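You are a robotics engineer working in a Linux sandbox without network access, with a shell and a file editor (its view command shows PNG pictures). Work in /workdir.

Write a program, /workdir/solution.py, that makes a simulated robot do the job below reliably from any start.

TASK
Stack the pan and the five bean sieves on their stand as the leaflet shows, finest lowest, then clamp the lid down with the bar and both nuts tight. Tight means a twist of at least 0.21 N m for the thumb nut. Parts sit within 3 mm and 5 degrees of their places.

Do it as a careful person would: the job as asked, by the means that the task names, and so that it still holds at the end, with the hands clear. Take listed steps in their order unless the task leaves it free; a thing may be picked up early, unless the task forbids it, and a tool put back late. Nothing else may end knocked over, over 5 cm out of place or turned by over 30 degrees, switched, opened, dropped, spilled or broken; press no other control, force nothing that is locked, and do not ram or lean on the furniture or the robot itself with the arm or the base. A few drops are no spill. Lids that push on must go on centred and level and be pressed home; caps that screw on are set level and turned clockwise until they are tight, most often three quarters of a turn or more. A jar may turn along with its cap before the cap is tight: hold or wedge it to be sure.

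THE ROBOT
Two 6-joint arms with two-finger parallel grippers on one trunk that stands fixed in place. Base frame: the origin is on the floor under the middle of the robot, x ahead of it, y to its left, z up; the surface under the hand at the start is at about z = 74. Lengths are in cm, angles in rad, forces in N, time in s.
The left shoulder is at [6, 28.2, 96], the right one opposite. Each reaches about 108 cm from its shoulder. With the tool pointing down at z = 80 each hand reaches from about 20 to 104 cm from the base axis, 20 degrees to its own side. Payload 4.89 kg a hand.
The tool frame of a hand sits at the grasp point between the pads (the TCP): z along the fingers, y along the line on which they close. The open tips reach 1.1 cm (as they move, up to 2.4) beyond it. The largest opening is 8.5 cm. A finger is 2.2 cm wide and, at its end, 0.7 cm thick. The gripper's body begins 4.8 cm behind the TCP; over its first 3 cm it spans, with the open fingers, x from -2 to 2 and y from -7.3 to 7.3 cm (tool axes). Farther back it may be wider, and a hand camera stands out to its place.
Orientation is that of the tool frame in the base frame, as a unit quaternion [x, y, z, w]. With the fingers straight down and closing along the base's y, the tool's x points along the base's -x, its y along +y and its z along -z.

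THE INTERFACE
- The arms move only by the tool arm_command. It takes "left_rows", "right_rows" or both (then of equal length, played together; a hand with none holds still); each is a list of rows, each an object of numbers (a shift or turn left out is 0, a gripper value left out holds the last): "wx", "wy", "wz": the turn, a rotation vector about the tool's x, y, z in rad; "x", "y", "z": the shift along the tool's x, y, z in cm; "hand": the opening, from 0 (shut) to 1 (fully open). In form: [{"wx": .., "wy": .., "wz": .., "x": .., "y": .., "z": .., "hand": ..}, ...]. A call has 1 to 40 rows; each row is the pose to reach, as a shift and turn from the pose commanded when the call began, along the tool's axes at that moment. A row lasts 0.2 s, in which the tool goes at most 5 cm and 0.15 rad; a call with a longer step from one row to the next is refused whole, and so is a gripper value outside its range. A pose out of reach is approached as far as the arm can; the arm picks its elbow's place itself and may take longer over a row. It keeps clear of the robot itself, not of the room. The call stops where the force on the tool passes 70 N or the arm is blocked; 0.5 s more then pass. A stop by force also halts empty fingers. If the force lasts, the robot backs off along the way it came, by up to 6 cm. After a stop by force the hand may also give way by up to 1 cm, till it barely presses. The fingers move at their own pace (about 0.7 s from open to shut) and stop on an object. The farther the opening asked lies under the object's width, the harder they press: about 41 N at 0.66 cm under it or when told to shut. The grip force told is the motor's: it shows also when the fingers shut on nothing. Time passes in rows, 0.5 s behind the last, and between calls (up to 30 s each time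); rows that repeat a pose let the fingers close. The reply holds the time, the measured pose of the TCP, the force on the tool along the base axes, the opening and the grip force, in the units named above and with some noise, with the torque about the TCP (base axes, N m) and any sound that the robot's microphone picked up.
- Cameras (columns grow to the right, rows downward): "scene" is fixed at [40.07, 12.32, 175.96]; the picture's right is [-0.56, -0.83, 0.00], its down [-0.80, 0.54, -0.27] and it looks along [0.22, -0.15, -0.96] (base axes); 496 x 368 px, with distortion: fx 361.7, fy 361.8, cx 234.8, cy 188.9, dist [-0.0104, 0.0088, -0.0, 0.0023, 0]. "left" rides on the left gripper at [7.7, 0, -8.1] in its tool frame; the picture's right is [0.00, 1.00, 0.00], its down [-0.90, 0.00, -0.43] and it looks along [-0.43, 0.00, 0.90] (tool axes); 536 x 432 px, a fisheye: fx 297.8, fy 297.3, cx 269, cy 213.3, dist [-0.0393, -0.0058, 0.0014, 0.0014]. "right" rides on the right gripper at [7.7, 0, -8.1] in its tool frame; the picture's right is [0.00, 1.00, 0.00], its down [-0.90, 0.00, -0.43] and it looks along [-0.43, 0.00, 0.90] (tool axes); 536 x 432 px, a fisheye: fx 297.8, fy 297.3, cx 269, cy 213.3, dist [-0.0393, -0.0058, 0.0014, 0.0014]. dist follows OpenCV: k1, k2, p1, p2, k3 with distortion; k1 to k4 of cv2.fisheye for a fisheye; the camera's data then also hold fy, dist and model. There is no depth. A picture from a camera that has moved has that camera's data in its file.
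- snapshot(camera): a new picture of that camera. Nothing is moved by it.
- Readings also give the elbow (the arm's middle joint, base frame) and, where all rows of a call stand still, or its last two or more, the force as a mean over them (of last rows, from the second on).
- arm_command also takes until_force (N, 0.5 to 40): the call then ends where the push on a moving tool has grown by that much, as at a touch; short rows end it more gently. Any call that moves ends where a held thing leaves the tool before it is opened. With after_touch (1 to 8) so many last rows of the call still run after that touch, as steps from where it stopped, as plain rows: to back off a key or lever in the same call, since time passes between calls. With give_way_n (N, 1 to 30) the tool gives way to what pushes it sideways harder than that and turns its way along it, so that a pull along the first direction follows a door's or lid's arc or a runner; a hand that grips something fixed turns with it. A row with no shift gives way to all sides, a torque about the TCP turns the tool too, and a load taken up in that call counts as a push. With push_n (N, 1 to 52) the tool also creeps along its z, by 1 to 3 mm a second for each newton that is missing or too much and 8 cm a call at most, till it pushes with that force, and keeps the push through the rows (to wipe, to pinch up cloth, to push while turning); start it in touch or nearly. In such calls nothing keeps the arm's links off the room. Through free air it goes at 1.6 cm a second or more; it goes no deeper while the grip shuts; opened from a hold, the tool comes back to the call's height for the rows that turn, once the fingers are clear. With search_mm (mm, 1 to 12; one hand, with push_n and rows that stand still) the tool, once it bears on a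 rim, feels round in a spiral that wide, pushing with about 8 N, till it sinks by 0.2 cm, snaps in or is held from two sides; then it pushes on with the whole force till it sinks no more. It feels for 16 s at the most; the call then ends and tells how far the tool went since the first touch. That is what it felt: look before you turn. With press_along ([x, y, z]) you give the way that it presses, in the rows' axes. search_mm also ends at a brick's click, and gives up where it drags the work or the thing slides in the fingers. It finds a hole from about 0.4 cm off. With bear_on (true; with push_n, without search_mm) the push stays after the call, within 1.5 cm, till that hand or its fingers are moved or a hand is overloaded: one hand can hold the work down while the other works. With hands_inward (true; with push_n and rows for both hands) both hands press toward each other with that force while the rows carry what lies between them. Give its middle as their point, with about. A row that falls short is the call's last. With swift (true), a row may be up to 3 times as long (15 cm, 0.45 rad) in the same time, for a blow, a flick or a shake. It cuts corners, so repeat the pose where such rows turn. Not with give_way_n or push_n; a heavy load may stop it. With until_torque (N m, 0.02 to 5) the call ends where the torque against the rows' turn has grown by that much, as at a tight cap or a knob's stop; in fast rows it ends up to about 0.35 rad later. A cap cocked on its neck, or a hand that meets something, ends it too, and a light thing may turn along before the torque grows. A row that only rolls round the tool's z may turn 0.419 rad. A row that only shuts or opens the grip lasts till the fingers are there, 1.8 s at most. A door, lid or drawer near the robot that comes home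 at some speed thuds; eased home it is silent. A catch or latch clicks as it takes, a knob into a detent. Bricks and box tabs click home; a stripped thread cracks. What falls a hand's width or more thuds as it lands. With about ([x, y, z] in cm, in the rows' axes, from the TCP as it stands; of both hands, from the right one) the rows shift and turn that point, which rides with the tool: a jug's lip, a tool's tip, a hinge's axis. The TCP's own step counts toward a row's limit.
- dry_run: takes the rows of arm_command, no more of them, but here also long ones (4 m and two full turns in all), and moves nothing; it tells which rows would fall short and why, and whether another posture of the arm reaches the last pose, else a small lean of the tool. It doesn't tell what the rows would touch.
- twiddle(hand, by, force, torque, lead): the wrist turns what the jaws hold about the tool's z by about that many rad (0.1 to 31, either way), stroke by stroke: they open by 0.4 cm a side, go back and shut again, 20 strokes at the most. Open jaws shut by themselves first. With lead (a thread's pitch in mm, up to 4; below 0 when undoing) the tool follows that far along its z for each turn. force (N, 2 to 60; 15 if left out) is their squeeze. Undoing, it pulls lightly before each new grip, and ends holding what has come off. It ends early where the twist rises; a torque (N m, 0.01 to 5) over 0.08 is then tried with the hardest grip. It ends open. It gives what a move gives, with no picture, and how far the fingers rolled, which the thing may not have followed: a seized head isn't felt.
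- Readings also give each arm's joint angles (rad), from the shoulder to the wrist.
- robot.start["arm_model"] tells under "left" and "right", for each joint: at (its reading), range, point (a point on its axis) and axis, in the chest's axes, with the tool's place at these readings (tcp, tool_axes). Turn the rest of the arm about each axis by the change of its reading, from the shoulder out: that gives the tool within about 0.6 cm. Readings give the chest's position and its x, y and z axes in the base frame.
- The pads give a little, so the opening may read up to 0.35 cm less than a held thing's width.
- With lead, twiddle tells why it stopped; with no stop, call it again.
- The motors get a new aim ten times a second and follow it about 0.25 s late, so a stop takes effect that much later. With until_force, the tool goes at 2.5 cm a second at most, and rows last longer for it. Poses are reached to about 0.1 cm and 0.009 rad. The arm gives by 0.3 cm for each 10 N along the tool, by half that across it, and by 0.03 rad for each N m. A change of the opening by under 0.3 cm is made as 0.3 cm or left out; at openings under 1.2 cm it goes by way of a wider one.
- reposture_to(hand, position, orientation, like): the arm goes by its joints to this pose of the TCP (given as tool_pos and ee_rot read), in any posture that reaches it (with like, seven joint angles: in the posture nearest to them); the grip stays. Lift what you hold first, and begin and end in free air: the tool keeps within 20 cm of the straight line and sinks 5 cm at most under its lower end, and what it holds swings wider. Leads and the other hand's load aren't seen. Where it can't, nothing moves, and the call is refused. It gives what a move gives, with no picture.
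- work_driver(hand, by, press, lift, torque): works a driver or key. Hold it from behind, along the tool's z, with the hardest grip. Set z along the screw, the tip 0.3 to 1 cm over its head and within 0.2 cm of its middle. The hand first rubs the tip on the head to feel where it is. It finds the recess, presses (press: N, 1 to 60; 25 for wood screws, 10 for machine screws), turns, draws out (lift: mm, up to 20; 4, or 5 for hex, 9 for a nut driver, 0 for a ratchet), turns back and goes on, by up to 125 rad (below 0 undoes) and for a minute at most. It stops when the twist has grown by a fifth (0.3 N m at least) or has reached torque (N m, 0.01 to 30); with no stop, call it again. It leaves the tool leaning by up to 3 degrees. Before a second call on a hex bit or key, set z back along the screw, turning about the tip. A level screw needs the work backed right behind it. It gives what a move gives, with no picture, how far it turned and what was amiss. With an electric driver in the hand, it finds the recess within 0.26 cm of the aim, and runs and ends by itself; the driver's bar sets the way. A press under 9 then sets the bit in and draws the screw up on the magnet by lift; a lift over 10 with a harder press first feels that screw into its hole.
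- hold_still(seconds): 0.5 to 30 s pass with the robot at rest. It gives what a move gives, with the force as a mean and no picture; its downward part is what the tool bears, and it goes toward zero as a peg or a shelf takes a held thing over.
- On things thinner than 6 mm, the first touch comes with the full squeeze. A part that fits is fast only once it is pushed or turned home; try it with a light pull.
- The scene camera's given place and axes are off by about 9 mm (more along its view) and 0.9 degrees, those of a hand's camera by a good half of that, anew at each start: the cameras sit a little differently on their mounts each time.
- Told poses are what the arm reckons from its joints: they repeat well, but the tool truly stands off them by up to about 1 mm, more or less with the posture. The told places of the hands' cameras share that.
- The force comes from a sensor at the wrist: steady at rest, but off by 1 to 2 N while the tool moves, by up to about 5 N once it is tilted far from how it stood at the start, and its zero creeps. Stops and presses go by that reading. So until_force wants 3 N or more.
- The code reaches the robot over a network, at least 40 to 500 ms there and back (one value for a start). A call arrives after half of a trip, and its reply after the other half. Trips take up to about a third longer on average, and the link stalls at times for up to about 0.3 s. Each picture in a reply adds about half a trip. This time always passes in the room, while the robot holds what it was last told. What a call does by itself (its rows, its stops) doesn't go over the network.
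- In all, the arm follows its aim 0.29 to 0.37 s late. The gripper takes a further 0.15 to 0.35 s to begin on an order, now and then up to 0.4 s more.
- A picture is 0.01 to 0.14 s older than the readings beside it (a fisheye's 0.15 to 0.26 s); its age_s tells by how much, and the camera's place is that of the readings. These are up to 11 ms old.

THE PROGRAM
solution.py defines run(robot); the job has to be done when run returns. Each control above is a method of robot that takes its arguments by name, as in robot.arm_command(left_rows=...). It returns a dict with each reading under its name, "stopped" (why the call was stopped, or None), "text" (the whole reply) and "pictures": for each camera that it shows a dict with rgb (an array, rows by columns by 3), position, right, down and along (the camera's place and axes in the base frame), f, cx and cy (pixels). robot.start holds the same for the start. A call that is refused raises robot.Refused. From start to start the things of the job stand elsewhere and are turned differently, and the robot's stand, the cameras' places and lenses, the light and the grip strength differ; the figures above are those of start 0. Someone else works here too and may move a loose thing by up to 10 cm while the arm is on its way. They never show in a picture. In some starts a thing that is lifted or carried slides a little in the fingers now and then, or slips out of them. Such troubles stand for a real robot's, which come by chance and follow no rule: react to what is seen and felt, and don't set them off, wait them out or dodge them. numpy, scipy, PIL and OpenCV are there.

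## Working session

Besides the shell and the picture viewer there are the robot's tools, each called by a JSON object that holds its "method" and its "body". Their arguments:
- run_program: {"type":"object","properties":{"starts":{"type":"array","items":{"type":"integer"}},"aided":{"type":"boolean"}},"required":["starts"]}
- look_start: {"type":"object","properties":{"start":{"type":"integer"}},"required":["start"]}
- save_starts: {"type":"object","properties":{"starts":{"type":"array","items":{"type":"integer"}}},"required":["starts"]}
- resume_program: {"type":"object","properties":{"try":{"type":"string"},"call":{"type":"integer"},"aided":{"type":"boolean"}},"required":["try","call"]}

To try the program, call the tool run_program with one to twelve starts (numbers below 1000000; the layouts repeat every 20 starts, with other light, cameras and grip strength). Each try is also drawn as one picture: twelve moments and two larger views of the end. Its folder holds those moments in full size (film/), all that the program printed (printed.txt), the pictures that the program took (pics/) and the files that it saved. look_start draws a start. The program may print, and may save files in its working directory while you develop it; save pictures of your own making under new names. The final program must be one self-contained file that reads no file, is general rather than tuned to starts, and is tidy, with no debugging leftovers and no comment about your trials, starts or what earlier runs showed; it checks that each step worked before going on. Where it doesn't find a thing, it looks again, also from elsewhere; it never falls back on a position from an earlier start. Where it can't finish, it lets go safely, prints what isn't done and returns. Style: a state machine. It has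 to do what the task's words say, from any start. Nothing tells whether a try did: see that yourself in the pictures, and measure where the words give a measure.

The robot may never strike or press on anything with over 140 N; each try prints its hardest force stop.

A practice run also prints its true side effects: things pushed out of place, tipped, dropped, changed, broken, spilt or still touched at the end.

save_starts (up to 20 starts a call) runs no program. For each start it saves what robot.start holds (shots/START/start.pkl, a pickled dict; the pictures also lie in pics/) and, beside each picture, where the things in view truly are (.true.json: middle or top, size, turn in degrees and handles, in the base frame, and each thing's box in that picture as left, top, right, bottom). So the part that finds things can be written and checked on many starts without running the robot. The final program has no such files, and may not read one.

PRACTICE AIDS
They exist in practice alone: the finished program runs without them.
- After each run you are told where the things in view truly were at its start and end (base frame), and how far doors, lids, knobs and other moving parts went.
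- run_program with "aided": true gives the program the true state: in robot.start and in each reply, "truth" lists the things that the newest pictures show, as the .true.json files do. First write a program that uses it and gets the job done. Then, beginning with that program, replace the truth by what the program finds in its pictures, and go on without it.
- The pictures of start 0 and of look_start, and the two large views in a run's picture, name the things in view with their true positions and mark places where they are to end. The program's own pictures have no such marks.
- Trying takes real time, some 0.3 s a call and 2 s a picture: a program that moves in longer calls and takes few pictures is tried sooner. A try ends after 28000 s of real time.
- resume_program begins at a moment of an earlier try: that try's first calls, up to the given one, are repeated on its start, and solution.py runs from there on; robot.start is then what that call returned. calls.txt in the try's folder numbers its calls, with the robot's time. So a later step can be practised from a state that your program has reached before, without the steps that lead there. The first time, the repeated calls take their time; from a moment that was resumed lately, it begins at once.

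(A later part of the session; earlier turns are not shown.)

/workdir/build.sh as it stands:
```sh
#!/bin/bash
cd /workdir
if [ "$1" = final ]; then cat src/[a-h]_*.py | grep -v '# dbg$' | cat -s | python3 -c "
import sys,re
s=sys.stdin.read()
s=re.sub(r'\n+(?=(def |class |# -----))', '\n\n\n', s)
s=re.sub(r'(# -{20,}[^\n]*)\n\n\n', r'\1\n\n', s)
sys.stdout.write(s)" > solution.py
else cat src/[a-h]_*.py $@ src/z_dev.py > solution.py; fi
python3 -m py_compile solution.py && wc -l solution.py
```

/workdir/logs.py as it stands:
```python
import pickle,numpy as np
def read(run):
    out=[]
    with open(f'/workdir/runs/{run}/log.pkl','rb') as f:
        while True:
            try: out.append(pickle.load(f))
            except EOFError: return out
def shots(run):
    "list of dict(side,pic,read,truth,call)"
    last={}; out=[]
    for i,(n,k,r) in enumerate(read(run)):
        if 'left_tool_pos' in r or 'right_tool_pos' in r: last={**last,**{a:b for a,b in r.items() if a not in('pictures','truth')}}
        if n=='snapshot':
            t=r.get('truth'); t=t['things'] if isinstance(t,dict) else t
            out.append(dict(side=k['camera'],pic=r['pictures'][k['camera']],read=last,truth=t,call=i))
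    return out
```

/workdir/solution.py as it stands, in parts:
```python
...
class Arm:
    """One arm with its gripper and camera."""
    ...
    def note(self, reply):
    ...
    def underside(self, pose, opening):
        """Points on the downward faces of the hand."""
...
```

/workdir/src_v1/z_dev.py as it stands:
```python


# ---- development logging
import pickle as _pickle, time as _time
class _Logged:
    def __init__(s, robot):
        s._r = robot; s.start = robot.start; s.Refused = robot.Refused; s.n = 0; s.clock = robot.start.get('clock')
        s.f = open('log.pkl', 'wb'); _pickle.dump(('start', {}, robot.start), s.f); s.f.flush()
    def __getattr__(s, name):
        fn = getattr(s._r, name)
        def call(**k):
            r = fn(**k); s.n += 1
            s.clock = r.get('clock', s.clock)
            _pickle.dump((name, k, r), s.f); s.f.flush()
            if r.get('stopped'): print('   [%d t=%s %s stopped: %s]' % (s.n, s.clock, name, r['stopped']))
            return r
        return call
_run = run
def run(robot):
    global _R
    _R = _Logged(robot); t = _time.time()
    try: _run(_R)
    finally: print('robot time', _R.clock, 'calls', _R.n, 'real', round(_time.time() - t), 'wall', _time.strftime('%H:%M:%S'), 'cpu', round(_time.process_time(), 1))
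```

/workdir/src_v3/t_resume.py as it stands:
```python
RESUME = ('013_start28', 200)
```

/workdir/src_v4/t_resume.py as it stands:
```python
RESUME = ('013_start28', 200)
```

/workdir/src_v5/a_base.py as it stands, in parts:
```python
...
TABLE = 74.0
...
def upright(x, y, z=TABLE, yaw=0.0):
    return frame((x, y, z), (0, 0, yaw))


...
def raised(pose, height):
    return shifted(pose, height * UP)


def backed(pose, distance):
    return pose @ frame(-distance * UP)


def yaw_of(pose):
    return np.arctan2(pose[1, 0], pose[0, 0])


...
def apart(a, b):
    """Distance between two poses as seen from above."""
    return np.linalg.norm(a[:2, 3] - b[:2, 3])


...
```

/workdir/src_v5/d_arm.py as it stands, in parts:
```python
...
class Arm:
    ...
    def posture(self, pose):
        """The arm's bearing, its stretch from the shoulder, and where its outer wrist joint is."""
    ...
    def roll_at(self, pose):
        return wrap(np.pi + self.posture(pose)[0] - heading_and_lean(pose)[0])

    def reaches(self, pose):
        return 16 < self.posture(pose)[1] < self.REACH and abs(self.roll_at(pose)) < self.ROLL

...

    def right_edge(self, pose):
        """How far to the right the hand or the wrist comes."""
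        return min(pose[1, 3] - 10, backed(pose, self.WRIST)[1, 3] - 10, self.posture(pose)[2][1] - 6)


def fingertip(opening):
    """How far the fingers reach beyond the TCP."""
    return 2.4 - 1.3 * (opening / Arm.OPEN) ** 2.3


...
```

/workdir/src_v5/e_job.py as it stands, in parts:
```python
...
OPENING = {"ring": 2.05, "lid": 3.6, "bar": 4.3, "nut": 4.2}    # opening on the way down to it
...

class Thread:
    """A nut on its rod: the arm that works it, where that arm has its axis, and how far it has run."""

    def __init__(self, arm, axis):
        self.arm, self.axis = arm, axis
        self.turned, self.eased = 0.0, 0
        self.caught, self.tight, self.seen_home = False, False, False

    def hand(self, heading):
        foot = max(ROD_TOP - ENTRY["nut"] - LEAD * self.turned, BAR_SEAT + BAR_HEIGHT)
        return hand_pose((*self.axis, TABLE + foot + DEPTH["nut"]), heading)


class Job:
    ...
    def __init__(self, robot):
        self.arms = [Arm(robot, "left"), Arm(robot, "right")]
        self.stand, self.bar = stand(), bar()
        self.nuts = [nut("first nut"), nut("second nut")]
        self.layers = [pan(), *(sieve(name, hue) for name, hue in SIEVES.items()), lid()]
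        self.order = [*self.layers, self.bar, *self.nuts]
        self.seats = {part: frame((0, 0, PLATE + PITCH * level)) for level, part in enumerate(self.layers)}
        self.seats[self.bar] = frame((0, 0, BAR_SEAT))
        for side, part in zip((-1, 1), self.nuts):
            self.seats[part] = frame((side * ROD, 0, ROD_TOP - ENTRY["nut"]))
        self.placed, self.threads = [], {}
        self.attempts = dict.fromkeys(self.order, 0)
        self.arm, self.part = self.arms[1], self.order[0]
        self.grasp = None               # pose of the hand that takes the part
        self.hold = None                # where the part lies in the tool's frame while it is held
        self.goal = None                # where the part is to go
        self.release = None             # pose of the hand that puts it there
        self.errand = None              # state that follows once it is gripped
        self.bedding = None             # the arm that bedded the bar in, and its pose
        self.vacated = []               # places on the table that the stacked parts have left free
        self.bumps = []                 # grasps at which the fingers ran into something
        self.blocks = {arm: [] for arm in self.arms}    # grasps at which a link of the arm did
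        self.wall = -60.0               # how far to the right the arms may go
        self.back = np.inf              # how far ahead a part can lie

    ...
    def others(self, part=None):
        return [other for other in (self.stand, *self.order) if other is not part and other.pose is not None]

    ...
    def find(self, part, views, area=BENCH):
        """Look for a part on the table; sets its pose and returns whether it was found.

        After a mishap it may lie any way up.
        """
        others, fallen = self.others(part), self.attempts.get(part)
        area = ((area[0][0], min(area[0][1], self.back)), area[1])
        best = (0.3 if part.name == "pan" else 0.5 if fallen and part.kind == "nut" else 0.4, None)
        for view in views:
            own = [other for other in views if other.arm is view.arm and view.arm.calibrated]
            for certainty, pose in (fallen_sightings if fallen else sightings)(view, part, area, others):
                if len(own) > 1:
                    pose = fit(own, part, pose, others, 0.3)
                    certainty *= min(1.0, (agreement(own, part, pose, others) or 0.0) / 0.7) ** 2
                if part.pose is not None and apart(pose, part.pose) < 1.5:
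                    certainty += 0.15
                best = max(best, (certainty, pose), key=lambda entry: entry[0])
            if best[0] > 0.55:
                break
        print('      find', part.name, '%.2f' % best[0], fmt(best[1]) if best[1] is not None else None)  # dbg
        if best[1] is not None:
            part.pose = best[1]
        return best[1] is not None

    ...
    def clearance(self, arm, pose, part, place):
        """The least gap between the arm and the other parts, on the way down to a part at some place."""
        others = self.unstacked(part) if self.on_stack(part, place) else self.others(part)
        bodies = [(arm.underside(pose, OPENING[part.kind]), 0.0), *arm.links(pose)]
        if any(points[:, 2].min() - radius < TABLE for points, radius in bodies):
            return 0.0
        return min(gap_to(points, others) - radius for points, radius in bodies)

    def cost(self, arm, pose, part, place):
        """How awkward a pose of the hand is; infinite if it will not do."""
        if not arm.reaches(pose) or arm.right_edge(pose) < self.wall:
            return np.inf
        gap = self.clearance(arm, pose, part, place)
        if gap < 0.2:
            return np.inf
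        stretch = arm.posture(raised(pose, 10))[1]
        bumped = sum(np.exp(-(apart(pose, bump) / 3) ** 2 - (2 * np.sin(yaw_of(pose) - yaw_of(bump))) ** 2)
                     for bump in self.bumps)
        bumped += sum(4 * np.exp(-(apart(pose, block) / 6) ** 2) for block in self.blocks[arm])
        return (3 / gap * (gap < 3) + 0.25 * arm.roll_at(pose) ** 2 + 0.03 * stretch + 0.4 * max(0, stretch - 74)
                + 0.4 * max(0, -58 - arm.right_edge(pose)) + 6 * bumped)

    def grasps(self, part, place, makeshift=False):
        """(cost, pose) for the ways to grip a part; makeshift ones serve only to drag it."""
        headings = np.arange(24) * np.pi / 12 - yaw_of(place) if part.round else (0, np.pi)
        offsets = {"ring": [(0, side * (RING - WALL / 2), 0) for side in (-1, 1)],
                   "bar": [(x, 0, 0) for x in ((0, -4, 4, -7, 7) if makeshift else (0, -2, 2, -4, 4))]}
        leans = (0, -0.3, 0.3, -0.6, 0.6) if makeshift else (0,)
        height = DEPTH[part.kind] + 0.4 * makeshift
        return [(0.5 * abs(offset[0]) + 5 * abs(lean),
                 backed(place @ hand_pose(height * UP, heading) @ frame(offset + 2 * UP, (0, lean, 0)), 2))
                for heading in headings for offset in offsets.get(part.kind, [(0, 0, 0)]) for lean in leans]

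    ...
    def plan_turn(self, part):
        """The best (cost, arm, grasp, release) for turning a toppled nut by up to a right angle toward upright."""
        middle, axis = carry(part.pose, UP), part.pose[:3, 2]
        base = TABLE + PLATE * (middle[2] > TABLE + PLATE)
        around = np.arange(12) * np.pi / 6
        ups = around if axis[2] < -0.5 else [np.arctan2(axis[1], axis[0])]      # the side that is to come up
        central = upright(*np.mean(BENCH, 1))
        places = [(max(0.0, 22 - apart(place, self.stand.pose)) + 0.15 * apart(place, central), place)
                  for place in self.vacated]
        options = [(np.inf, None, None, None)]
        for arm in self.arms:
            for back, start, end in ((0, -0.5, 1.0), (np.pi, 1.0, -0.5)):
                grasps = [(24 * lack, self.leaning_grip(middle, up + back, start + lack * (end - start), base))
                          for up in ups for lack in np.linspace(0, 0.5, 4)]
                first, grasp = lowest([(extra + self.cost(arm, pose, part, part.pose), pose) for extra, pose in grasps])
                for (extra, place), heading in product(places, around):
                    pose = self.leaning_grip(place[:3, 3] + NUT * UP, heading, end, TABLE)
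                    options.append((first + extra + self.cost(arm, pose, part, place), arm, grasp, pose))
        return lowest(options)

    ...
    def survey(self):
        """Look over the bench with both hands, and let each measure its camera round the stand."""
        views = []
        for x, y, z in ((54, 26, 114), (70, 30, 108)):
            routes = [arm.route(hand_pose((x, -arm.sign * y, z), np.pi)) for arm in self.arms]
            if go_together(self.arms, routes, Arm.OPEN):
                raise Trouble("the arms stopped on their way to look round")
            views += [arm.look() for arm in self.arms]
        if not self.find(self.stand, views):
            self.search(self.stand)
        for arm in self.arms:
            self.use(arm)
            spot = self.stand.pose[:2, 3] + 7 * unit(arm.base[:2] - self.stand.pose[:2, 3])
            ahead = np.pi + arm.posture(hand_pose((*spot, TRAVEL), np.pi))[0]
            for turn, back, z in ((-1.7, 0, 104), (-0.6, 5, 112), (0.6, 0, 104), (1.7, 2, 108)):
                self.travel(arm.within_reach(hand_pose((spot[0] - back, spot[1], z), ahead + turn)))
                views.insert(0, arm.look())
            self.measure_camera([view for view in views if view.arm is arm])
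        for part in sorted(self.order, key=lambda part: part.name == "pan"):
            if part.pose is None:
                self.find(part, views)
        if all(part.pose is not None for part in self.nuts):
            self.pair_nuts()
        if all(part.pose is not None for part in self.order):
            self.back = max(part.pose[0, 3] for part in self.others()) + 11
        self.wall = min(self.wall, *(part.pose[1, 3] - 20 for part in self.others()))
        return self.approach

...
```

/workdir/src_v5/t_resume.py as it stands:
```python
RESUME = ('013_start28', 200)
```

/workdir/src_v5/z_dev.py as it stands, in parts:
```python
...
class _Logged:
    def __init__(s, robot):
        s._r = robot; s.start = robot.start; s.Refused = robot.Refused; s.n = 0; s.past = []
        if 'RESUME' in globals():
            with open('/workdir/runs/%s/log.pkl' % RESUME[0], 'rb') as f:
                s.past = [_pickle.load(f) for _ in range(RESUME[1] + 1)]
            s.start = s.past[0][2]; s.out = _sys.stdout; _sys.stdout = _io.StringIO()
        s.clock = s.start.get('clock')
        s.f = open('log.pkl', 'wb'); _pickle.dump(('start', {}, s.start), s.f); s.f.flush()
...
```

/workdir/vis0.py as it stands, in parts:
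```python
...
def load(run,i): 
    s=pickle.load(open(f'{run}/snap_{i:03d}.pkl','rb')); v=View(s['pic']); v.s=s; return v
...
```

```bash
cd /workdir; python3 - <<'E'
import logs,numpy as np,cv2
L=logs.read('028_start1043')
for i in (415,427,439,451,463):
    n,k,r=L[i]; print(i,r['right_tool_pos'],r['right_wrist_force'],r['right_torque'],r['right_width'],r['right_elbow'], r['stopped'][:160])
S=logs.shots('028_start1043')
for s in S[-3:]:
    print(s['call'],s['side'],[(x['centre'],x['tilt'],x['yaw']) for x in s['truth'] if 'nut' in x['name']])
print(sorted({x['name']+str(x['centre']) for s in S for x in s['truth'] if not any(w in x['name'] for w in ('sieve','nut','pan','bar','cork'))}))
cv2.imwrite('v/a.png',np.hstack([S[-1]['pic']['rgb'],S[-2]['pic']['rgb']])[...,::-1])
E
```

```text
415 [80.08, -22.34, 79.36] [-1.8, 1.7, 1.0] [-0.12, -0.25, 0.25] 4.19 [43.71, -36.1, 114.78] stopped in row 5 (right hand): the force on the tool changed by as much as was asked; the commanded pose now lies on the row's line, as far along as the tool go
427 [79.57, -22.53, 78.29] [-1.7, 2.2, 0.3] [-0.21, -0.28, 0.27] 4.22 [43.8, -35.71, 114.4] stopped in row 7 (right hand): the force on the tool changed by as much as was asked; the commanded pose now lies on the row's line, as far along as the tool go
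439 [79.72, -22.43, 78.72] [-3.3, 1.5, 1.7] [-0.07, -0.42, 0.31] 4.22 [43.69, -36.12, 114.8] stopped in row 7 (right hand): the force on the tool changed by as much as was asked; the commanded pose now lies on the row's line, as far along as the tool go
451 [79.39, -22.66, 77.97] [-1.0, 1.1, 1.4] [-0.12, -0.25, 0.11] 4.22 [43.8, -35.68, 114.4] stopped in row 8 (right hand): the force on the tool changed by as much as was asked; the commanded pose now lies on the row's line, as far along as the tool go
463 [79.85, -22.32, 78.99] [-3.1, 1.2, 3.0] [-0.02, -0.55, 0.25] 4.19 [43.8, -36.1, 114.59] stopped in row 7 (right hand): the force on the tool changed by as much as was asked; the commanded pose now lies on the row's line, as far along as the tool go
449 right [([64.5, 1.2, 96.7], 0, -161.0), ([78.1, -23.4, 75.5], 90, 120.0)]
457 right [([64.5, 1.2, 96.7], 0, -161.0), ([78.1, -23.4, 75.5], 90, 120.0)]
461 right [([64.5, 1.2, 96.7], 0, -161.0), ([78.1, -23.4, 75.5], 90, 120.0)]
[]
```

View /workdir/v/a.png

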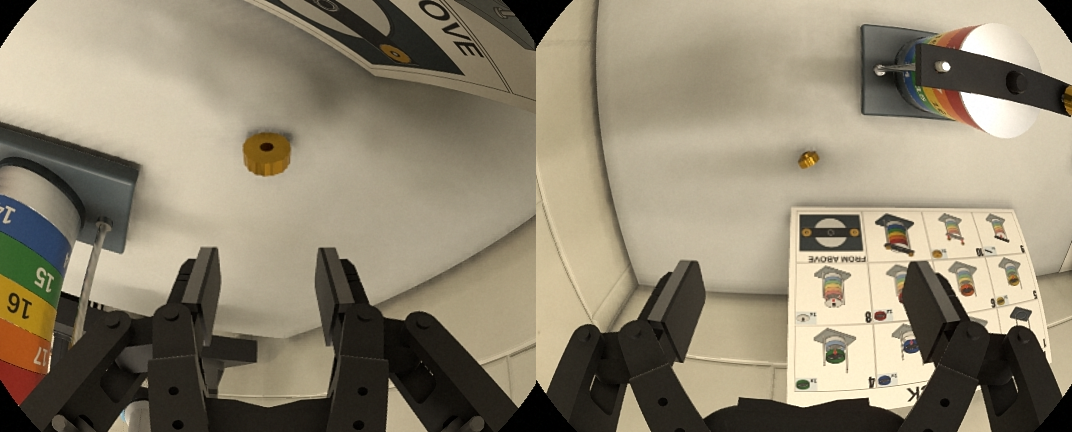

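```bash
cd /workdir; python3 - <<'E'
import json,glob
for s in range(20):
    T={}
    for f in glob.glob(f'shots/{s}/pics/*.true.json')+glob.glob(f'shots/{s}/*.true.json'):
        t=json.load(open(f)); t=t['things'] if isinstance(t,dict) else t
        for x in t: T[x['name']+str(x['centre'])]=x
    T=list(T.values())
    lf=[x for x in T if 'leaflet' in x['name']]
    parts=[x for x in T if any(w in x['name'] for w in ('sieve','nut','pan','bar')) and 'leaflet' not in x['name']]
    cork=[x['centre'] for x in T if 'cork' in x['name']]
    print(s,[(x['centre'],x.get('size'),x.get('tilt'),x['yaw']) for x in lf],'maxx',max(x['centre'][0] for x in parts),'miny',min(x['centre'][1] for x in parts),'lid',[x['centre'][:2] for x in parts if 'lid' in x['name']],'cork',min(cork)[:2] if cork else None)
E
grep -n -E "DROP|TRUTH|^[a-z ]+: [a-z]|grasp|laid|\[[0-9]+ t=" runs/028_start1049/printed.txt | tail -22 | cut -c1-200;  grep -n -E "DROP|TRUTH|^[a-z ]+: [a-z]|grasp|laid|\[[0-9]+ t=" runs/028_start1051/printed.txt | cut -c1-200
```

```text
0 [] maxx 85.7 miny -45.9 lid [[83.5, -14.5]] cork [65.5, 30.0]
1 [] maxx 86.2 miny -33.2 lid [[82.3, -13.9]] cork [65.5, 30.0]
2 [] maxx 79.7 miny -41.1 lid [[77.4, -6.6]] cork [60.5, 35.0]
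3 [] maxx 78.5 miny -39.4 lid [[78.5, -9.5]] cork [60.5, 35.0]
4 [] maxx 78.5 miny -41.4 lid [[78.5, -9.5]] cork [60.5, 35.0]
5 [] maxx 85.4 miny -46.4 lid [[83.5, -14.5]] cork [65.5, 30.0]
6 [] maxx 83.5 miny -38.9 lid [[83.5, -9.5]] cork [65.5, 35.0]
7 [] maxx 73.8 miny -56.5 lid [[72.5, -22.4]] cork [55.5, 20.0]
8 [] maxx 80.3 miny -57.4 lid [[78.5, -24.5]] cork [60.5, 20.0]
9 [] maxx 83.5 miny -37.7 lid [[83.5, -9.5]] cork [65.5, 35.0]
10 [] maxx 84.2 miny -42.8 lid [[77.8, -18.3]] cork [60.5, 25.0]
11 [] maxx 73.3 miny -57.5 lid [[72.6, -24.0]] cork [55.5, 20.0]
12 [] maxx 76.6 miny -43.5 lid [[69.0, -14.5]] cork [62.3, 30.0]
13 [] maxx 84.1 miny -42.9 lid [[78.5, -8.3]] cork [60.5, 35.0]
14 [] maxx 73.5 miny -44.6 lid [[73.5, -14.5]] cork [55.5, 30.0]
15 [] maxx 92.7 miny -35.3 lid [[88.5, -9.5]] cork [70.5, 35.0]
16 [] maxx 92.6 miny -53.3 lid [[83.3, -18.7]] cork [65.5, 25.0]
17 [] maxx 81.2 miny -40.5 lid [[72.9, -13.3]] cork [55.5, 30.0]
18 [] maxx 73.0 miny -40.6 lid [[72.7, -17.8]] cork [55.5, 30.0]
19 [] maxx 78.5 miny -43.9 lid [[78.5, -9.5]] cork [60.5, 35.0]
492:      grasp right (70.87 -19.04 77.11 t 0.0 16.9 y -90.0) cost 12.9 moved 0.04 gap 1.69 drag_clear (67.86 -24.27 77.11 t 0.0 16.9 y -90.0)
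500:      grasp right (67.74 -23.75 76.80 t 0.0 0.0 y -150.0) cost 5.6 moved 0.14 gap 3.13 lift False
503:second nut: the fingers did not close on it
513:      grasp right (70.57 -19.07 77.11 t 0.0 16.9 y -90.0) cost 12.8 moved 0.10 gap 1.72 drag_clear (67.49 -24.33 77.11 t 0.0 16.9 y -90.0)
521:      grasp right (67.46 -23.71 76.80 t 0.0 0.0 y -150.0) cost 5.6 moved 0.04 gap 3.25 lift False
528:DROP second nut from (67.46 -23.71 74.00 t 0.0 0.0 y 0.0) row 4 at [ 67.4 -23.7  91.9] stand (69.37 -4.91 74.00 t 0.0 0.0 y 90.1)
529:TRUTH [([67.5, -23.8, 74.8], 0), ([69.5, 2.6, 96.7], 0)]
530:second nut: dropped
540:      grasp right (67.37 -23.67 76.80 t 0.0 0.0 y -150.0) cost 5.6 moved 0.10 gap 3.27 lift False
547:DROP second nut from (67.37 -23.67 74.00 t 0.0 0.0 y 0.0) row 5 at [ 67.4 -23.6  95.1] stand (69.37 -4.91 74.00 t 0.0 0.0 y 90.1)
548:TRUTH [([70.9, -26.6, 74.8], 180), ([69.5, 2.6, 96.7], 0)]
549:second nut: dropped
559:      grasp right (69.50 -26.45 76.23 t 41.9 -2.1 y 177.2) cost 12.1 moved 1.76 gap 0.00 turn_over (81.44 -23.07 77.04 t 23.8 13.7 y -150.0)
563:      grasp right (70.79 -26.53 72.80 t -0.0 0.0 y -17.8) cost 5.6 moved 0.03 gap 0.00 lift False
567:      grasp right (69.99 -26.52 76.78 t 27.5 -0.0 y 180.0) cost 7.6 moved 0.06 gap 5.49 turn_over (81.43 -23.95 76.43 t 24.1 41.8 y 60.0)
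571:   [577 t=1064.9 stopped in row 7 (right hand): the held thing left the tool; the commanded pose is now the]
572:second nut: the right arm stopped: stopped in row 7 (right hand): the held thing left the tool; the commanded pose is now the measured one
579:second nut: no hand can get at it
586:second nut: no hand can get at it
593:second nut: no hand can get at it
600:second nut: no hand can get at it
607:second nut: no hand can get at it
27:      grasp right (68.11 -38.68 77.80 t 0.0 0.0 y -120.0) cost 5.7 moved 0.25 gap 3.17 lift False
33:DROP pan from (72.59 -41.27 74.00 t 0.0 0.0 y 0.0) row 10 at [ 61.3 -31.4 103.5] stand (57.21 -22.27 74.00 t 0.0 0.0 y 80.7)
34:TRUTH [([53.8, -36.7, 76.8], 168)]
35:pan: dropped
73:      grasp right (48.80 -35.59 78.60 t -0.0 11.3 y -105.3) cost 5.4 moved 0.35 gap 3.15 lift False
78:      grasp right (48.81 -35.58 78.49 t 0.8 11.2 y -105.3) cost 5.6 moved 0.01 gap 3.11 lift False
80:   [83 t=193.5 stopped in row 6 (right hand): the force on the tool changed by as much as was asked; the ]
81:pan: the arm met something on the way down
129:pan: it does not stay where it is seen
177:pan: it does not stay where it is seen
225:pan: it does not stay where it is seen
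273:pan: it does not stay where it is seen
321:pan: it does not stay where it is seen
```

```bash
cd /workdir; python3 - <<'E'
import logs,glob,json,numpy as np
seen=set()
for run in ['028_start1043','028_start1046','028_start1049','028_start1055','028_start1040','028_start1058']:
    for s in logs.shots(run):
        for x in s['truth']:
            if 'leaflet' in x['name'] and run not in seen: seen.add(run); print(run,x)
import os
os.system('./build.sh >/dev/null')
import solution as S
L=logs.read('028_start1043')
class R: start=L[0][2]
arm=S.Arm(R,'right')
for i in (415,427,439,451,463):
    arm.note(L[i][2]); h=arm.underside(arm.pose,4.2); k=np.argsort(-(h[:,0]-0.25*h[:,2]))[:2]; print(h[k].round(1).tolist())
E
cat t6.py | head -30
```

```text
028_start1043 {'name': 'sieve leaflet', 'centre': [94.9, -5.0, 87.3], 'size': [42.0, 19.3, 26.5], 'yaw': -90.0, 'tilt': 0, 'foot_top_z': [74.0, 100.5]}
028_start1046 {'name': 'sieve leaflet', 'centre': [99.9, -5.0, 87.3], 'size': [42.0, 19.3, 26.5], 'yaw': -90.0, 'tilt': 0, 'foot_top_z': [74.0, 100.5]}
028_start1049 {'name': 'sieve leaflet', 'centre': [99.9, -5.0, 87.3], 'size': [42.0, 19.3, 26.5], 'yaw': -90.0, 'tilt': 0, 'foot_top_z': [74.0, 100.5]}
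028_start1055 {'name': 'sieve leaflet', 'centre': [104.9, -5.0, 87.3], 'size': [42.0, 19.3, 26.5], 'yaw': -90.0, 'tilt': 0, 'foot_top_z': [74.0, 100.5]}
028_start1040 {'name': 'sieve leaflet', 'centre': [99.9, -10.0, 87.3], 'size': [42.0, 19.3, 26.5], 'yaw': -90.0, 'tilt': 0, 'foot_top_z': [74.0, 100.5]}
028_start1058 {'name': 'sieve leaflet', 'centre': [89.9, -10.0, 87.3], 'size': [42.0, 19.3, 26.5], 'yaw': -90.0, 'tilt': 0, 'foot_top_z': [74.0, 100.5]}
[[91.7, -18.0, 82.0], [91.4, -17.5, 82.0]]
[[90.9, -17.2, 80.5], [90.5, -16.7, 80.5]]
[[91.3, -18.0, 81.3], [91.0, -17.5, 81.3]]
[[90.6, -17.3, 80.2], [90.2, -16.7, 80.2]]
[[91.5, -18.0, 81.5], [91.1, -17.4, 81.5]]
from dev import *
import sys,lay
from multiprocessing import Pool
class Rb:
    def __init__(s,st): s.start=st; s.clock=0; s.n=0
def setup(i):
    st=pickle.load(open(f'shots/{i}/start.pkl','rb')); J=Job(Rb(st)); P=mkparts(lay.layout(i)); nuts=[p for p in P if p.name=='nut']
    for p in [J.stand]+J.order:
        q=nuts.pop() if p.kind=='nut' else [q for q in P if q.name==p.name][0]; p.pose=q.pose
    J.wall=min(J.wall,*(p.pose[1,3]-20 for p in J.others())); J.pair_nuts(); return J
def one(i):
    J=setup(i); s='%2d '%i; t=time.time()
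    for p in J.order:
        c,a,g,rel,er=J.choose(p)
        if np.isinf(c): s+='%s NONE|'%p.name[:3]; J.placed.append(p); J.put_stand(J.stand.pose); continue
        if rel is not None:
            d=(rel-g)[:3,3]
            s+='DRAG %s(%s c%.0f g%.1f lean%.1f)'%(p.name[:3],d[:2].round(0),c,J.clearance(a,g,p,p.pose),np.pi-tilt_of(g)); p.pose=shifted(p.pose,d); c,a,g=J.plan(p,p.pose)
        J.arm=a; J.part=p; J.hold=inverse(g)@p.pose; J.goal=J.seat(p); a.roll=a.roll_at(g); gap=J.clearance(a,g,p,p.pose); d=J.delivery()
        if p.kind in('bar','nut') or gap<1.5: s+='%s %s c%.0f g%.1f|'%(p.name[:3],a.side[0],c,min(gap,9))
        J.placed.append(p); J.put_stand(J.stand.pose)
    return s+' %.1fs'%(time.time()-t)
if __name__=='__main__':
    for s in Pool(4).map(one,range(20)): print(s)
```

```bash
cd /workdir; python3 t6.py > o7_before.txt; python3 - <<'E'
p='src/e_job.py'; s=open(p).read()
def rep(a,b):
    global s
    assert s.count(a)==1,(s.count(a),a)
    s=s.replace(a,b)
a=s.index("    def cost(self, arm"); b=s.index("    def grasps(self")
s=s[:a]+'''    def cost(self, arm, pose, part, place):
        """How awkward a pose of the hand is; infinite if it will not do."""
        if not arm.reaches(pose):
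            return np.inf
        right, front = arm.extent(pose, OPENING[part.kind])
        gap = self.clearance(arm, pose, part, place)
        if gap < 0.2 or right < min(self.wall, place[1, 3] - 6):
            return np.inf
        stretch = arm.posture(raised(pose, 10))[1]
        bumped = sum(alike(pose, bump) for bump in self.bumps)
        bumped += sum(4 * np.exp(-(apart(pose, block) / 6) ** 2) for block in self.blocks[arm])
        return (3 / gap * (gap < 3) + 0.25 * arm.roll_at(pose) ** 2 + 0.03 * stretch + 0.4 * max(0, stretch - 74)
                + 0.4 * max(0, -58 - right) + 4 * max(0, front - self.back) + 6 * bumped)

'''+s[b:]
rep('''class Thread:
''','''def alike(a, b):
    """From 0 to 1, how nearly two poses of a hand have the fingers in the same place."""
    lean, turn = np.linalg.norm(a[:3, 2] - b[:3, 2]), np.sin(yaw_of(a) - yaw_of(b))
    return np.exp(-(apart(a, b) / 3) ** 2 - (2 * turn) ** 2 - (4 * lean) ** 2)


class Thread:
''')
rep("for up in ups for lack in np.linspace(0, 0.5, 4)]","for up in ups for lack in (0, 1 / 6, 1 / 3, 1 / 2, 1)]")
rep('''for turning a toppled nut by up to a right angle toward upright."""''',
    '''for turning a toppled nut by up to a right angle toward upright.

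        Where there is no room for that, it is only carried to a free place.
        """''')
rep("self.back = np.inf              # how far ahead a part can lie","self.back = np.inf              # how far ahead the leaflet's foot may be")
rep("min(area[0][1], self.back))","min(area[0][1], self.back + 4.5))")
rep("for part in self.others()) + 11","for part in self.others()) + 6.5")
open(p,'w').write(s)
p='src/d_arm.py'; s=open(p).read()
a=s.index("    def right_edge"); b=s.index("def fingertip")
s=s[:a]+'''    def extent(self, pose, opening):
        """How far to the right the hand or the wrist needs room, and how far ahead a board that leans back must be."""
        x, y, z = self.underside(pose, opening).T
        right = min(y.min() - 3.3, backed(pose, self.WRIST)[1, 3] - 10, self.posture(pose)[2][1] - 6)
        return right, np.max(x - 0.7 * (z - TABLE))


'''+s[b:]
open(p,'w').write(s)
E
sed -i 's/J.pair_nuts(); return J/J.back=max(p.pose[0,3] for p in J.others())+6.5; J.pair_nuts(); return J/' t6.py; grep -n right_edge src/*.py; ./build.sh; python3 t6.py > o7_after.txt; diff <(sed 's/ [0-9.]*s$//' o7_before.txt) <(sed 's/ [0-9.]*s$//' o7_after.txt); tail -3 o7_before.txt o7_after.txt
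```

```text
1725 solution.pytail: option used in invalid context -- 3
```

```bash
cd /workdir; for s in 1043 1046 1049 1055; do echo $s; grep -n -E "DROP second|TRUTH|^== (recover|locate|turn_over)|^second nut" runs/028_start$s/printed.txt | tail -n +1 | awk '/DROP second/{f=1} f' | head -16 | cut -c1-130; done
python3 - <<'E'
p='/workdir/src/z_dev.py'; s=open(p).read()
s=s.replace("""        if 'RESUME' in globals():
""","""        for _name, _call in globals().get('RESUMES', []):
            for _line in open('/workdir/runs/%s/calls.txt' % _name):
                _w = _line.split()
                if _w[0] == str(_call) and abs(float(_w[1]) - robot.start['clock']) < 0.3: globals()['RESUME'] = (_name, _call)
        if 'RESUME' in globals():
""")
open(p,'w').write(s)
E
head -3 runs/028_start1043/calls.txt
```

```text
1043
351:DROP second nut from (64.73 -28.74 74.00 t 0.0 0.0 y 0.0) row 6 at [ 64.7 -28.7  98.4] stand (64.84 -6.54 74.00 t 0.0 0.0 y 91
352:TRUTH [([64.5, 1.2, 96.7], 0), ([66.5, -25.3, 74.8], 180)]
353:second nut: dropped
354:== recover second nut right t 685.4 call 389
355:== locate second nut right t 688.1 call 391
365:== turn_over second nut right t 707.2 call 400
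368:== locate second nut right t 723.7 call 406
379:second nut: the arm met something on the way down
380:== recover second nut right t 744.6 call 415
381:== locate second nut right t 749.7 call 418
392:second nut: the arm met something on the way down
393:== recover second nut right t 773.1 call 427
394:== locate second nut right t 777.9 call 430
405:second nut: the arm met something on the way down
406:== recover second nut right t 801.2 call 439
407:== locate second nut right t 806.0 call 442
1046
415:DROP second nut from (59.51 -38.71 74.00 t 0.0 0.0 y 0.0) row 9 at [ 61.2 -34.3 103.5] stand (69.47 -5.08 74.00 t 0.0 0.0 y 89
416:TRUTH [([69.5, 2.6, 96.7], 0), ([69.1, -59.2, 75.4], 102)]
417:second nut: dropped
418:== recover second nut right t 825.5 call 462
419:== locate second nut right t 828.3 call 464
424:second nut: no hand can get at it
425:== recover second nut right t 832.1 call 467
426:== locate second nut right t 837.4 call 469
431:second nut: no hand can get at it
432:== recover second nut right t 840.4 call 472
433:== locate second nut right t 846.1 call 474
438:second nut: no hand can get at it
439:== recover second nut right t 849.5 call 477
440:== locate second nut right t 855.3 call 479
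445:second nut: no hand can get at it
446:== recover second nut right t 858.8 call 482
1049
528:DROP second nut from (67.46 -23.71 74.00 t 0.0 0.0 y 0.0) row 4 at [ 67.4 -23.7  91.9] stand (69.37 -4.91 74.00 t 0.0 0.0 y 90
529:TRUTH [([67.5, -23.8, 74.8], 0), ([69.5, 2.6, 96.7], 0)]
530:second nut: dropped
531:== recover second nut right t 987.6 call 537
532:== locate second nut right t 990.1 call 539
547:DROP second nut from (67.37 -23.67 74.00 t 0.0 0.0 y 0.0) row 5 at [ 67.4 -23.6  95.1] stand (69.37 -4.91 74.00 t 0.0 0.0 y 90
548:TRUTH [([70.9, -26.6, 74.8], 180), ([69.5, 2.6, 96.7], 0)]
549:second nut: dropped
550:== recover second nut right t 1021.1 call 557
551:== locate second nut right t 1023.7 call 559
570:== turn_over second nut right t 1056.6 call 574
572:second nut: the right arm stopped: stopped in row 7 (right hand): the held thing left the tool; the commanded pose is now the 
573:== recover second nut right t 1064.9 call 577
574:== locate second nut right t 1068.1 call 579
579:second nut: no hand can get at it
580:== recover second nut right t 1073.4 call 582
1055
416:DROP second nut from (63.10 -33.37 74.00 t 0.0 0.0 y 0.0) row 11 at [ 69.  -22.3 103.5] stand (74.99 -2.63 74.00 t 0.0 0.0 y 9
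417:TRUTH [([74.6, 5.0, 96.7], 0), ([66.7, -52.5, 74.8], 180)]
418:second nut: dropped
419:== recover second nut right t 858.9 call 458
420:== locate second nut right t 861.6 call 460
425:second nut: no hand can get at it
426:== recover second nut right t 866.0 call 463
427:== locate second nut right t 872.0 call 465
432:second nut: no hand can get at it
433:== recover second nut right t 875.6 call 468
434:== locate second nut right t 881.8 call 470
439:second nut: no hand can get at it
440:== recover second nut right t 884.4 call 473
441:== locate second nut right t 890.0 call 475
446:second nut: no hand can get at it
447:== recover second nut right t 893.2 call 478
1 1.9 s arm_command
2 3.1 s hold_still
3 3.4 s snapshot
```

```bash
cd /workdir; echo "RESUMES = [('028_start1043', 406), ('028_start1046', 464), ('028_start1049', 579), ('028_start1055', 460)]" > src/t_resume.py; ./build.sh src/t_drop.py src/t_resume.py; python3 - <<'E'
import logs
for r,c in [('028_start1043', 406), ('028_start1046', 464), ('028_start1049', 579), ('028_start1055', 460)]:
    L=logs.read(r); print(L[c][0], L[c][2].get('clock'), [l for l in open(f'runs/{r}/calls.txt') if l.split()[0]==str(c)])
E
```

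```text
1765 solution.py
arm_command 723.7 ['406 723.7 s arm_command\n']
arm_command 828.3 ['464 828.3 s arm_command\n']
arm_command 1068.1 ['579 1068.1 s arm_command\n']
arm_command 861.6 ['460 861.6 s arm_command\n']
```

{"method": "resume_program", "body": {"try": "028_start1046", "call": 464, "aided": true}}

```text
start 1046: the program ran to its end; ended at 1105 s after 93 calls; force stops 0; side effects: sv pan was dropped, not set down; sv nut0 was dropped, not set down; sv nut1 was dropped, not set down; sv lid was dropped, not set down; sv was dropped, not set down; sv bar was dropped, not set down; picture: runs/029_start1046/film.png
truly, at the start (base frame, cm): sieve stand middle [69.5, -5.0, 85.1], turned -90.0 degrees; silver catch pan middle [83.1, -23.3, 75.8], turned 93.0 degrees; blue sieve middle [64.6, 25.0, 75.8], turned -90.0 degrees; green sieve middle [69.8, -31.2, 75.8], turned -172.0 degrees; yellow sieve middle [79.3, 23.1, 75.8], turned 174.0 degrees; orange sieve middle [83.1, 7.5, 75.8], turned -90.0 degrees; red sieve middle [63.9, 11.8, 75.8], turned -95.0 degrees; sieve lid middle [83.5, -9.5, 75.7], turned 90.0 degrees; black clamp bar middle [49.0, -2.9, 74.6], turned -13.0 degrees; thumb nut middle [59.6, -31.1, 74.8], turned 92.0 degrees; thumb nut middle [59.5, -38.9, 74.8], turned -150.0 degrees; cork stopper middle [65.5, 35.0, 75.1], turned 90.0 degrees; cork stopper middle [72.3, 35.0, 75.1], turned 90.0 degrees; cork stopper middle [65.5, 41.8, 75.1], turned 90.0 degrees; cork stopper middle [72.3, 41.8, 75.1], turned 90.0 degrees; cork stopper middle [79.1, 35.0, 75.1], turned 90.0 degrees
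truly, at the end (base frame, cm): sieve stand middle [69.5, -5.0, 85.1], turned -90.0 degrees; silver catch pan middle [69.5, -5.0, 77.8], turned 111.0 degrees; blue sieve middle [69.5, -4.9, 80.6], turned 157.0 degrees; green sieve middle [69.5, -5.0, 83.4], turned -128.0 degrees; yellow sieve middle [69.5, -5.0, 86.2], turned 143.0 degrees; orange sieve middle [69.5, -5.0, 89.0], turned -124.0 degrees; red sieve middle [69.5, -5.0, 91.8], turned -95.0 degrees; sieve lid middle [69.5, -5.0, 94.5], turned 83.0 degrees; black clamp bar middle [69.6, -5.0, 94.6], turned 90.0 degrees; thumb nut middle [69.5, 2.6, 96.7], turned 52.0 degrees; thumb nut middle [69.1, -59.2, 75.4], turned -3.0 degrees; cork stopper middle [65.5, 41.8, 75.1], turned 90.0 degrees; cork stopper middle [65.5, 35.0, 75.1], turned 90.0 degrees
1038.7 call 533
        way up (68.68 -59.48 74.00 t 0.0 0.0 y -106.2) 1.00 8 16 17 11 18 20 32 24 24 12 15 12 24 34 34 31 15 19
        way up (93.06 -24.89 74.00 t 0.0 0.0 y 103.7) 1.00 13 15 11 21 14 2 22 27 10 9 10 6 10 11 18 18 7 16
      find second nut 0.76 (68.97 -58.47 75.46 t -16.0 -55.0 y -106.2)
== approach second nut right t 1043.5 call 536
        way up (68.47 -59.99 74.00 t 0.0 0.0 y -92.2) 1.00 1 2 -4 -3 -9 -3 -2 1 1 3 1 -2 1 -0 15 3 -4 -1
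        way up (59.66 -57.01 74.00 t 0.0 0.0 y -1.2) 1.00 -9 -14 -7 -12 -14 -10 -14 -14 -13 -12 -12 -14 -14 -12 -14 -11 -11 -11
      find second nut 0.50 None
        way up (68.77 -59.50 74.00 t 0.0 0.0 y -103.6) 1.00 15 12 15 12 16 21 27 16 16 16 15 16 14 33 33 30 19 17
        way up (91.46 -25.39 74.00 t 0.0 0.0 y 105.9) 1.00 16 5 20 15 12 14 22 28 13 13 15 12 3 10 20 16 20 22
      find second nut 0.75 (69.02 -58.47 75.46 t -13.5 -55.7 y -103.6)
        way up (69.08 -59.94 74.00 t 0.0 0.0 y -86.0) 1.00 2 5 -7 -3 -3 6 -2 -8 -3 -2 -1 2 2 -1 15 -2 0 2
        way up (69.18 -56.98 74.00 t 0.0 0.0 y 86.2) 1.00 -4 -16 -10 -12 -8 -9 -4 -14 -8 -11 -11 -15 -13 -14 -16 -15 -16 -8
      find second nut 0.50 None
        way up (69.01 -59.32 74.00 t 0.0 0.0 y 94.3) 1.00 12 7 17 14 16 18 31 24 20 17 11 16 18 27 30 27 18 14
        way up (91.31 -24.41 74.00 t 0.0 0.0 y 44.1) 0.89 9 12 18 20 22 20 11 19 13 10 4 8 2 16 20 16 9 11
      find second nut 0.62 (69.09 -60.37 75.46 t -4.3 57.1 y 94.3)
        way up (68.99 -59.48 74.00 t 0.0 0.0 y -86.7) 1.00 10 5 2 2 8 11 10 11 2 2 -3 5 7 12 20 15 4 4
        way up (78.45 -57.21 74.00 t 0.0 0.0 y 118.6) 0.59 -4 -7 -4 -7 -7 -5 -5 1 1 -6 -3 -5 -8 -10 -1 -0 -3 -7
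      find second nut 0.50 None
        way up (69.00 -59.45 74.00 t 0.0 0.0 y -92.1) 1.00 12 12 9 9 8 15 23 23 8 14 13 9 14 18 33 25 17 18
        way up (83.90 12.38 74.00 t 0.0 0.0 y 24.4) 0.17 -12 -11 -4 -2 -9 -10 -9 -8 -10 -7 -6 -11 -9 -10 -10 -8 -10 -2
      find second nut 0.60 (69.04 -58.40 75.46 t -2.1 -57.3 y -92.1)
   [555 t=1099.7 stopped in row 15 (right hand): the arm was blocked (forearm on something outside); the co]
second nut: the right arm stopped: stopped in row 15 (right hand): the arm was blocked (forearm on something outside); the commanded pose is now the measured one
== give_up second nut right t 1099.7 call 555
== finish second nut right t 1101.0 call 556
Not done: the second nut is not in place; the first nut is not tight.
robot time 1104.6 calls 557 real 361 wall 07:23:12 cpu 113.3
```

{"method": "resume_program", "body": {"try": "028_start1055", "call": 460, "aided": true}}

```text
start 1055: the program ran to its end; ended at 1046 s after 74 calls; force stops 0; side effects: sv pan was dropped, not set down; sv nut0 was dropped, not set down; sv bar was dropped, not set down; sv lid was dropped, not set down; sv was dropped, not set down; sv nut1 was dropped, not set down; picture: runs/030_start1055/film.png
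truly, at the start (base frame, cm): sieve stand middle [74.9, -2.6, 85.1], turned 92.0 degrees; silver catch pan middle [92.7, -35.3, 75.8], turned -75.0 degrees; blue sieve middle [74.6, 18.0, 75.8], turned -95.0 degrees; green sieve middle [72.8, -25.7, 75.8], turned -94.0 degrees; yellow sieve middle [87.5, 20.0, 75.8], turned -90.0 degrees; orange sieve middle [88.5, 6.5, 75.8], turned -90.0 degrees; red sieve middle [59.5, 11.7, 75.8], turned 158.0 degrees; sieve lid middle [88.5, -9.5, 75.7], turned 90.0 degrees; black clamp bar middle [56.3, -6.7, 74.6], turned 72.0 degrees; thumb nut middle [71.2, -16.2, 74.8], turned -117.0 degrees; thumb nut middle [63.0, -33.3, 74.8], turned -164.0 degrees; cork stopper middle [70.5, 35.0, 75.1], turned 90.0 degrees; cork stopper middle [70.5, 41.8, 75.1], turned 90.0 degrees; cork stopper middle [77.3, 35.0, 75.1], turned 90.0 degrees; cork stopper middle [77.3, 41.8, 75.1], turned 90.0 degrees; cork stopper middle [84.1, 35.0, 75.1], turned 90.0 degrees
truly, at the end (base frame, cm): sieve stand middle [74.9, -2.6, 85.1], turned 92.0 degrees; silver catch pan middle [74.9, -2.6, 77.8], turned -2.0 degrees; blue sieve middle [74.9, -2.6, 80.6], turned -121.0 degrees; green sieve middle [75.0, -2.6, 83.4], turned -61.0 degrees; yellow sieve middle [74.9, -2.6, 86.2], turned -117.0 degrees; orange sieve middle [74.9, -2.6, 89.0], turned -15.0 degrees; red sieve middle [74.9, -2.6, 91.8], turned 147.0 degrees; sieve lid middle [75.0, -2.6, 94.5], turned 89.0 degrees; black clamp bar middle [75.0, -2.7, 94.6], turned 92.0 degrees; thumb nut middle [74.6, 5.0, 96.7], turned -53.0 degrees; thumb nut middle [75.2, -10.2, 96.7], turned -42.0 degrees
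-0.6 y 164.8) 0.99 
== _sight second nut right t 983.5 call 501
DROP second nut from (72.71 -25.25 74.00 t 0.0 0.0 y 0.0) row 7 at [ 72.7 -25.3 102.1] stand (74.99 -2.63 74.00 t 0.0 0.0 y 92.0)
TRUTH [([74.6, 5.0, 96.7], 0), ([72.5, -25.2, 74.8], 0)]
second nut: dropped
== recover second nut right t 993.0 call 506
== locate second nut right t 995.7 call 508
        way up (72.59 -25.26 74.00 t 0.0 0.0 y 0.0) 1.00 32 24 7 17 20 20 16 13 12 12 12 9 18 15 10 12 15 18
        way up (101.82 -19.58 74.00 t 0.0 0.0 y -156.6) 1.00 8 4 4 5 2 5 3 4 1 7 6 15 1 8 6 7 3 8
      find second nut 0.70 (72.59 -25.26 74.00 t 0.0 0.0 y 0.0)
== approach second nut right t 999.9 call 511
        way up (72.62 -25.18 74.00 t 0.0 0.0 y 0.0) 1.00 34 15 8 4 5 5 1 1 10 1 6 -3 0 8 3 11 3 4
        way up (84.62 -23.44 74.00 t 0.0 0.0 y -46.0) 0.20 -9 -12 -13 -10 -11 -12 -8 -7 -5 -11 -9 -9 -9 -9 -5 -4 -4 -16
      find second nut 0.90 (72.62 -25.18 74.00 t 0.0 0.0 y 0.0)
      grasp right (72.62 -25.18 76.80 t 0.0 0.0 y 165.0) cost 6.1 moved 0.09 gap 6.20 lift False
== take second nut right t 1005.1 call 514
      grip 2.88 [ 0.59 -0.63  1.14] (72.69 -25.18 76.81 t -0.1 0.1 y 165.1)
== lift second nut right t 1012.6 call 517
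        way up (72.68 -25.12 74.00 t 0.0 0.0 y 0.0) 0.78 25 4 6 9 0 2 5 1 0 8 8 2 3 7 8 7 -0 5
      in hand second nut (0.01 0.05 2.81 t 0.1 0.1 y 165.1) 0.90 | loose (0.02 0.05 2.78 t 0.7 -0.1 y 165.1) 0.94 
== _sight second nut right t 1016.2 call 520
      in hand second nut (-0.06 0.01 2.81 t 0.1 0.1 y 165.1) 0.97 | loose (-0.07 0.01 2.79 t 1.3 0.2 y 165.0) 0.98 
      stand (74.98 -2.63 74.00 t 0.0 0.0 y 92.0) 0.8976377952755905
      mark rod (75.24 -10.20 96.30 t 0.0 0.0 y 92.0) 0.8709677419354839 off [-0.01  0.02  0.  ]
== lower second nut right t 1021.0 call 523
      in hand second nut (-0.02 0.01 2.81 t 0.1 0.1 y 165.1) 0.90 | loose (-0.07 0.01 2.84 t 1.1 0.2 y 165.0) 0.92 
   [528 t=1028.7 stopped in row 7 (right hand): the force on the tool changed by as much as was asked; the ]
      touched True short 0.04 [0.1 0. ] [ 1.  -0.1  1.5]
== mount_nut second nut right t 1028.7 call 528
      pushed 2.6 [ 75.1  -10.28  98.67] [-5.6 -3.8  5.1] 0.05
      pull 0.0 [-4.39 -3.48 -4.3 ] 2.88
== start_thread second nut right t 1036.8 call 531
== _run_down second nut right t 1036.8 call 531
== finish second nut right t 1040.4 call 533
Not done: the first nut is not tight; the second nut is not tight.
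robot time 1045.6 calls 534 real 320 wall 07:45:29 cpu 99.6
```

```bash
cd /workdir; grep -v "way up" runs/029_start1046/printed.txt | cut -c1-190 | head -50; python3 - <<'E'
import logs,numpy as np,cv2
L=logs.read('029_start1046')
for i,(n,k,r) in enumerate(L):
    if n=='arm_command' and i>len(L)-8: print(i,r['right_tool_pos'],r['right_ee_rot'],r['right_wrist_force'],r['right_elbow'],r['right_joint angles'],r['left_tool_pos'])
S=logs.shots('029_start1046')
print([s['call'] for s in S])
cv2.imwrite('v/a.png',np.hstack([S[1]['pic']['rgb'],S[-2]['pic']['rgb']])[...,::-1])
E
```

```text
== locate second nut right t 828.3 call 464
      find second nut 0.74 (69.01 -60.38 75.46 t -2.3 57.2 y 92.4)
== approach second nut right t 862.1 call 467
      find second nut 0.50 None
      find second nut 0.65 (69.02 -58.42 75.46 t -1.0 -57.3 y -91.0)
   [474 t=886.6 stopped in row 15 (right hand): the arm was blocked (forearm on something outside); the co]
second nut: the right arm stopped: stopped in row 15 (right hand): the arm was blocked (forearm on something outside); the commanded pose is now the measured one
== recover second nut right t 886.6 call 474
== locate second nut right t 889.0 call 476
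      find second nut 0.75 (68.96 -58.44 75.46 t 2.9 -57.2 y -87.1)
== approach second nut right t 893.9 call 479
   [480 t=901.6 stopped in row 15 (right hand): the arm was blocked; the commanded pose is now the measure]
second nut: the right arm stopped: stopped in row 15 (right hand): the arm was blocked; the commanded pose is now the measured one
== recover second nut right t 901.6 call 480
== locate second nut right t 904.0 call 482
      find second nut 0.60 (69.09 -60.38 75.46 t -5.1 57.1 y 95.1)
== approach second nut right t 908.8 call 485
      find second nut 0.50 None
      find second nut 0.64 (68.98 -58.43 75.46 t 0.3 -57.3 y -89.7)
   [492 t=933.6 stopped in row 16 (right hand): the arm was blocked (forearm on something outside); the co]
second nut: the right arm stopped: stopped in row 16 (right hand): the arm was blocked (forearm on something outside); the commanded pose is now the measured one
== recover second nut right t 933.6 call 492
== locate second nut right t 936.0 call 494
      find second nut 0.74 (68.95 -58.53 75.46 t -16.3 -54.9 y -106.6)
== approach second nut right t 940.9 call 497
      find second nut 0.50 None
      find second nut 0.71 (68.81 -58.47 75.46 t 16.0 -55.0 y -73.8)
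      find second nut 0.50 None
      find second nut 0.73 (68.85 -58.48 75.46 t 18.8 -54.1 y -70.9)
      find second nut 0.50 None
      find second nut 0.74 (69.00 -58.50 75.46 t -15.5 -55.2 y -105.7)
      find second nut 0.50 None
      find second nut 0.73 (68.87 -58.51 75.46 t 16.9 -54.7 y -72.8)
      find second nut 0.61 (69.00 -58.39 75.46 t 1.1 -57.3 y -88.9)
      grasp right (68.99 -57.87 76.43 t 0.9 -48.2 y -88.9) cost 34.7 moved 0.31 gap 16.86 turn_over (68.41 -31.96 76.43 t 41.8 24.1 y 30.0)
second nut: it does not stay where it is seen
== recover second nut right t 1017.0 call 524
== locate second nut right t 1022.8 call 527
      find second nut 0.76 (69.01 -58.40 75.46 t 0.3 -57.3 y -89.7)
== approach second nut right t 1028.7 call 530
   [531 t=1036.2 stopped in row 15 (right hand): the arm was blocked (forearm on something outside); the co]
second nut: the right arm stopped: stopped in row 15 (right hand): the arm was blocked (forearm on something outside); the commanded pose is now the measured one
== recover second nut right t 1036.2 call 531
== locate second nut right t 1038.7 call 533
      find second nut 0.76 (68.97 -58.47 75.46 t -16.0 -55.0 y -106.2)
== approach second nut right t 1043.5 call 536
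      find second nut 0.50 None
      find second nut 0.75 (69.02 -58.47 75.46 t -13.5 -55.7 y -103.6)
      find second nut 0.50 None
      find second nut 0.62 (69.09 -60.37 75.46 t -4.3 57.1 y 94.3)
552 [66.01, -39.89, 107.96] [-0.002, 1.0, -0.003, 0.0] [-0.3, -0.4, -0.3] [15.6, -43.1, 137.41] [-0.187, 0.23, 0.0, 1.475, 1.707, 1.578, -0.19] [39.79, 45.81, 108.21]
555 [68.82, -54.12, 103.87] [0.656, 0.72, -0.172, 0.146] [0.1, -0.9, 0.0] [20.09, -44.71, 136.01] [-0.236, 0.344, 0.0, 1.522, 1.963, 2.018, 1.218] [39.79, 45.82, 108.21]
556 [68.81, -54.13, 103.88] [0.656, 0.72, -0.172, 0.146] [0.0, -1.1, 0.1] [20.09, -44.71, 136.01] [-0.237, 0.344, 0.0, 1.522, 1.963, 2.018, 1.218] [39.78, 45.82, 108.21]
557 [40.0, -45.97, 107.95] [-0.001, 1.0, 0.0, 0.001] [-0.1, 0.0, -0.6] [-9.0, -32.57, 134.69] [-0.518, -0.429, 0.0, 2.065, 1.637, 1.571, -0.52] [39.79, 45.81, 108.21]
[3, 5, 8, 10, 14, 17, 20, 23, 27, 30, 33, 36, 39, 44, 49, 54, 57, 60, 65, 69, 72, 78, 82, 87, 92, 97, 100, 103, 108, 112, 115, 121, 125, 130, 134, 137, 143, 147, 152, 156, 159, 165, 168, 177, 180, 185, 189, 192, 198, 201, 206, 211, 216, 219, 222, 227, 231, 234, 240, 244, 249, 254, 259, 262, 265, 270, 274, 277, 283, 286, 291, 296, 301, 304, 309, 313, 316, 323, 327, 332, 339, 344, 347, 352, 358, 363, 367, 379, 382, 394, 397, 400, 405, 409, 412, 416, 419, 423, 426, 436, 441, 448, 451, 456, 462, 467, 470, 473, 479, 485, 488, 491, 497, 500, 503, 506, 509, 512, 515, 518, 521, 524, 530, 536, 539, 542, 545, 548, 551, 554]
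```

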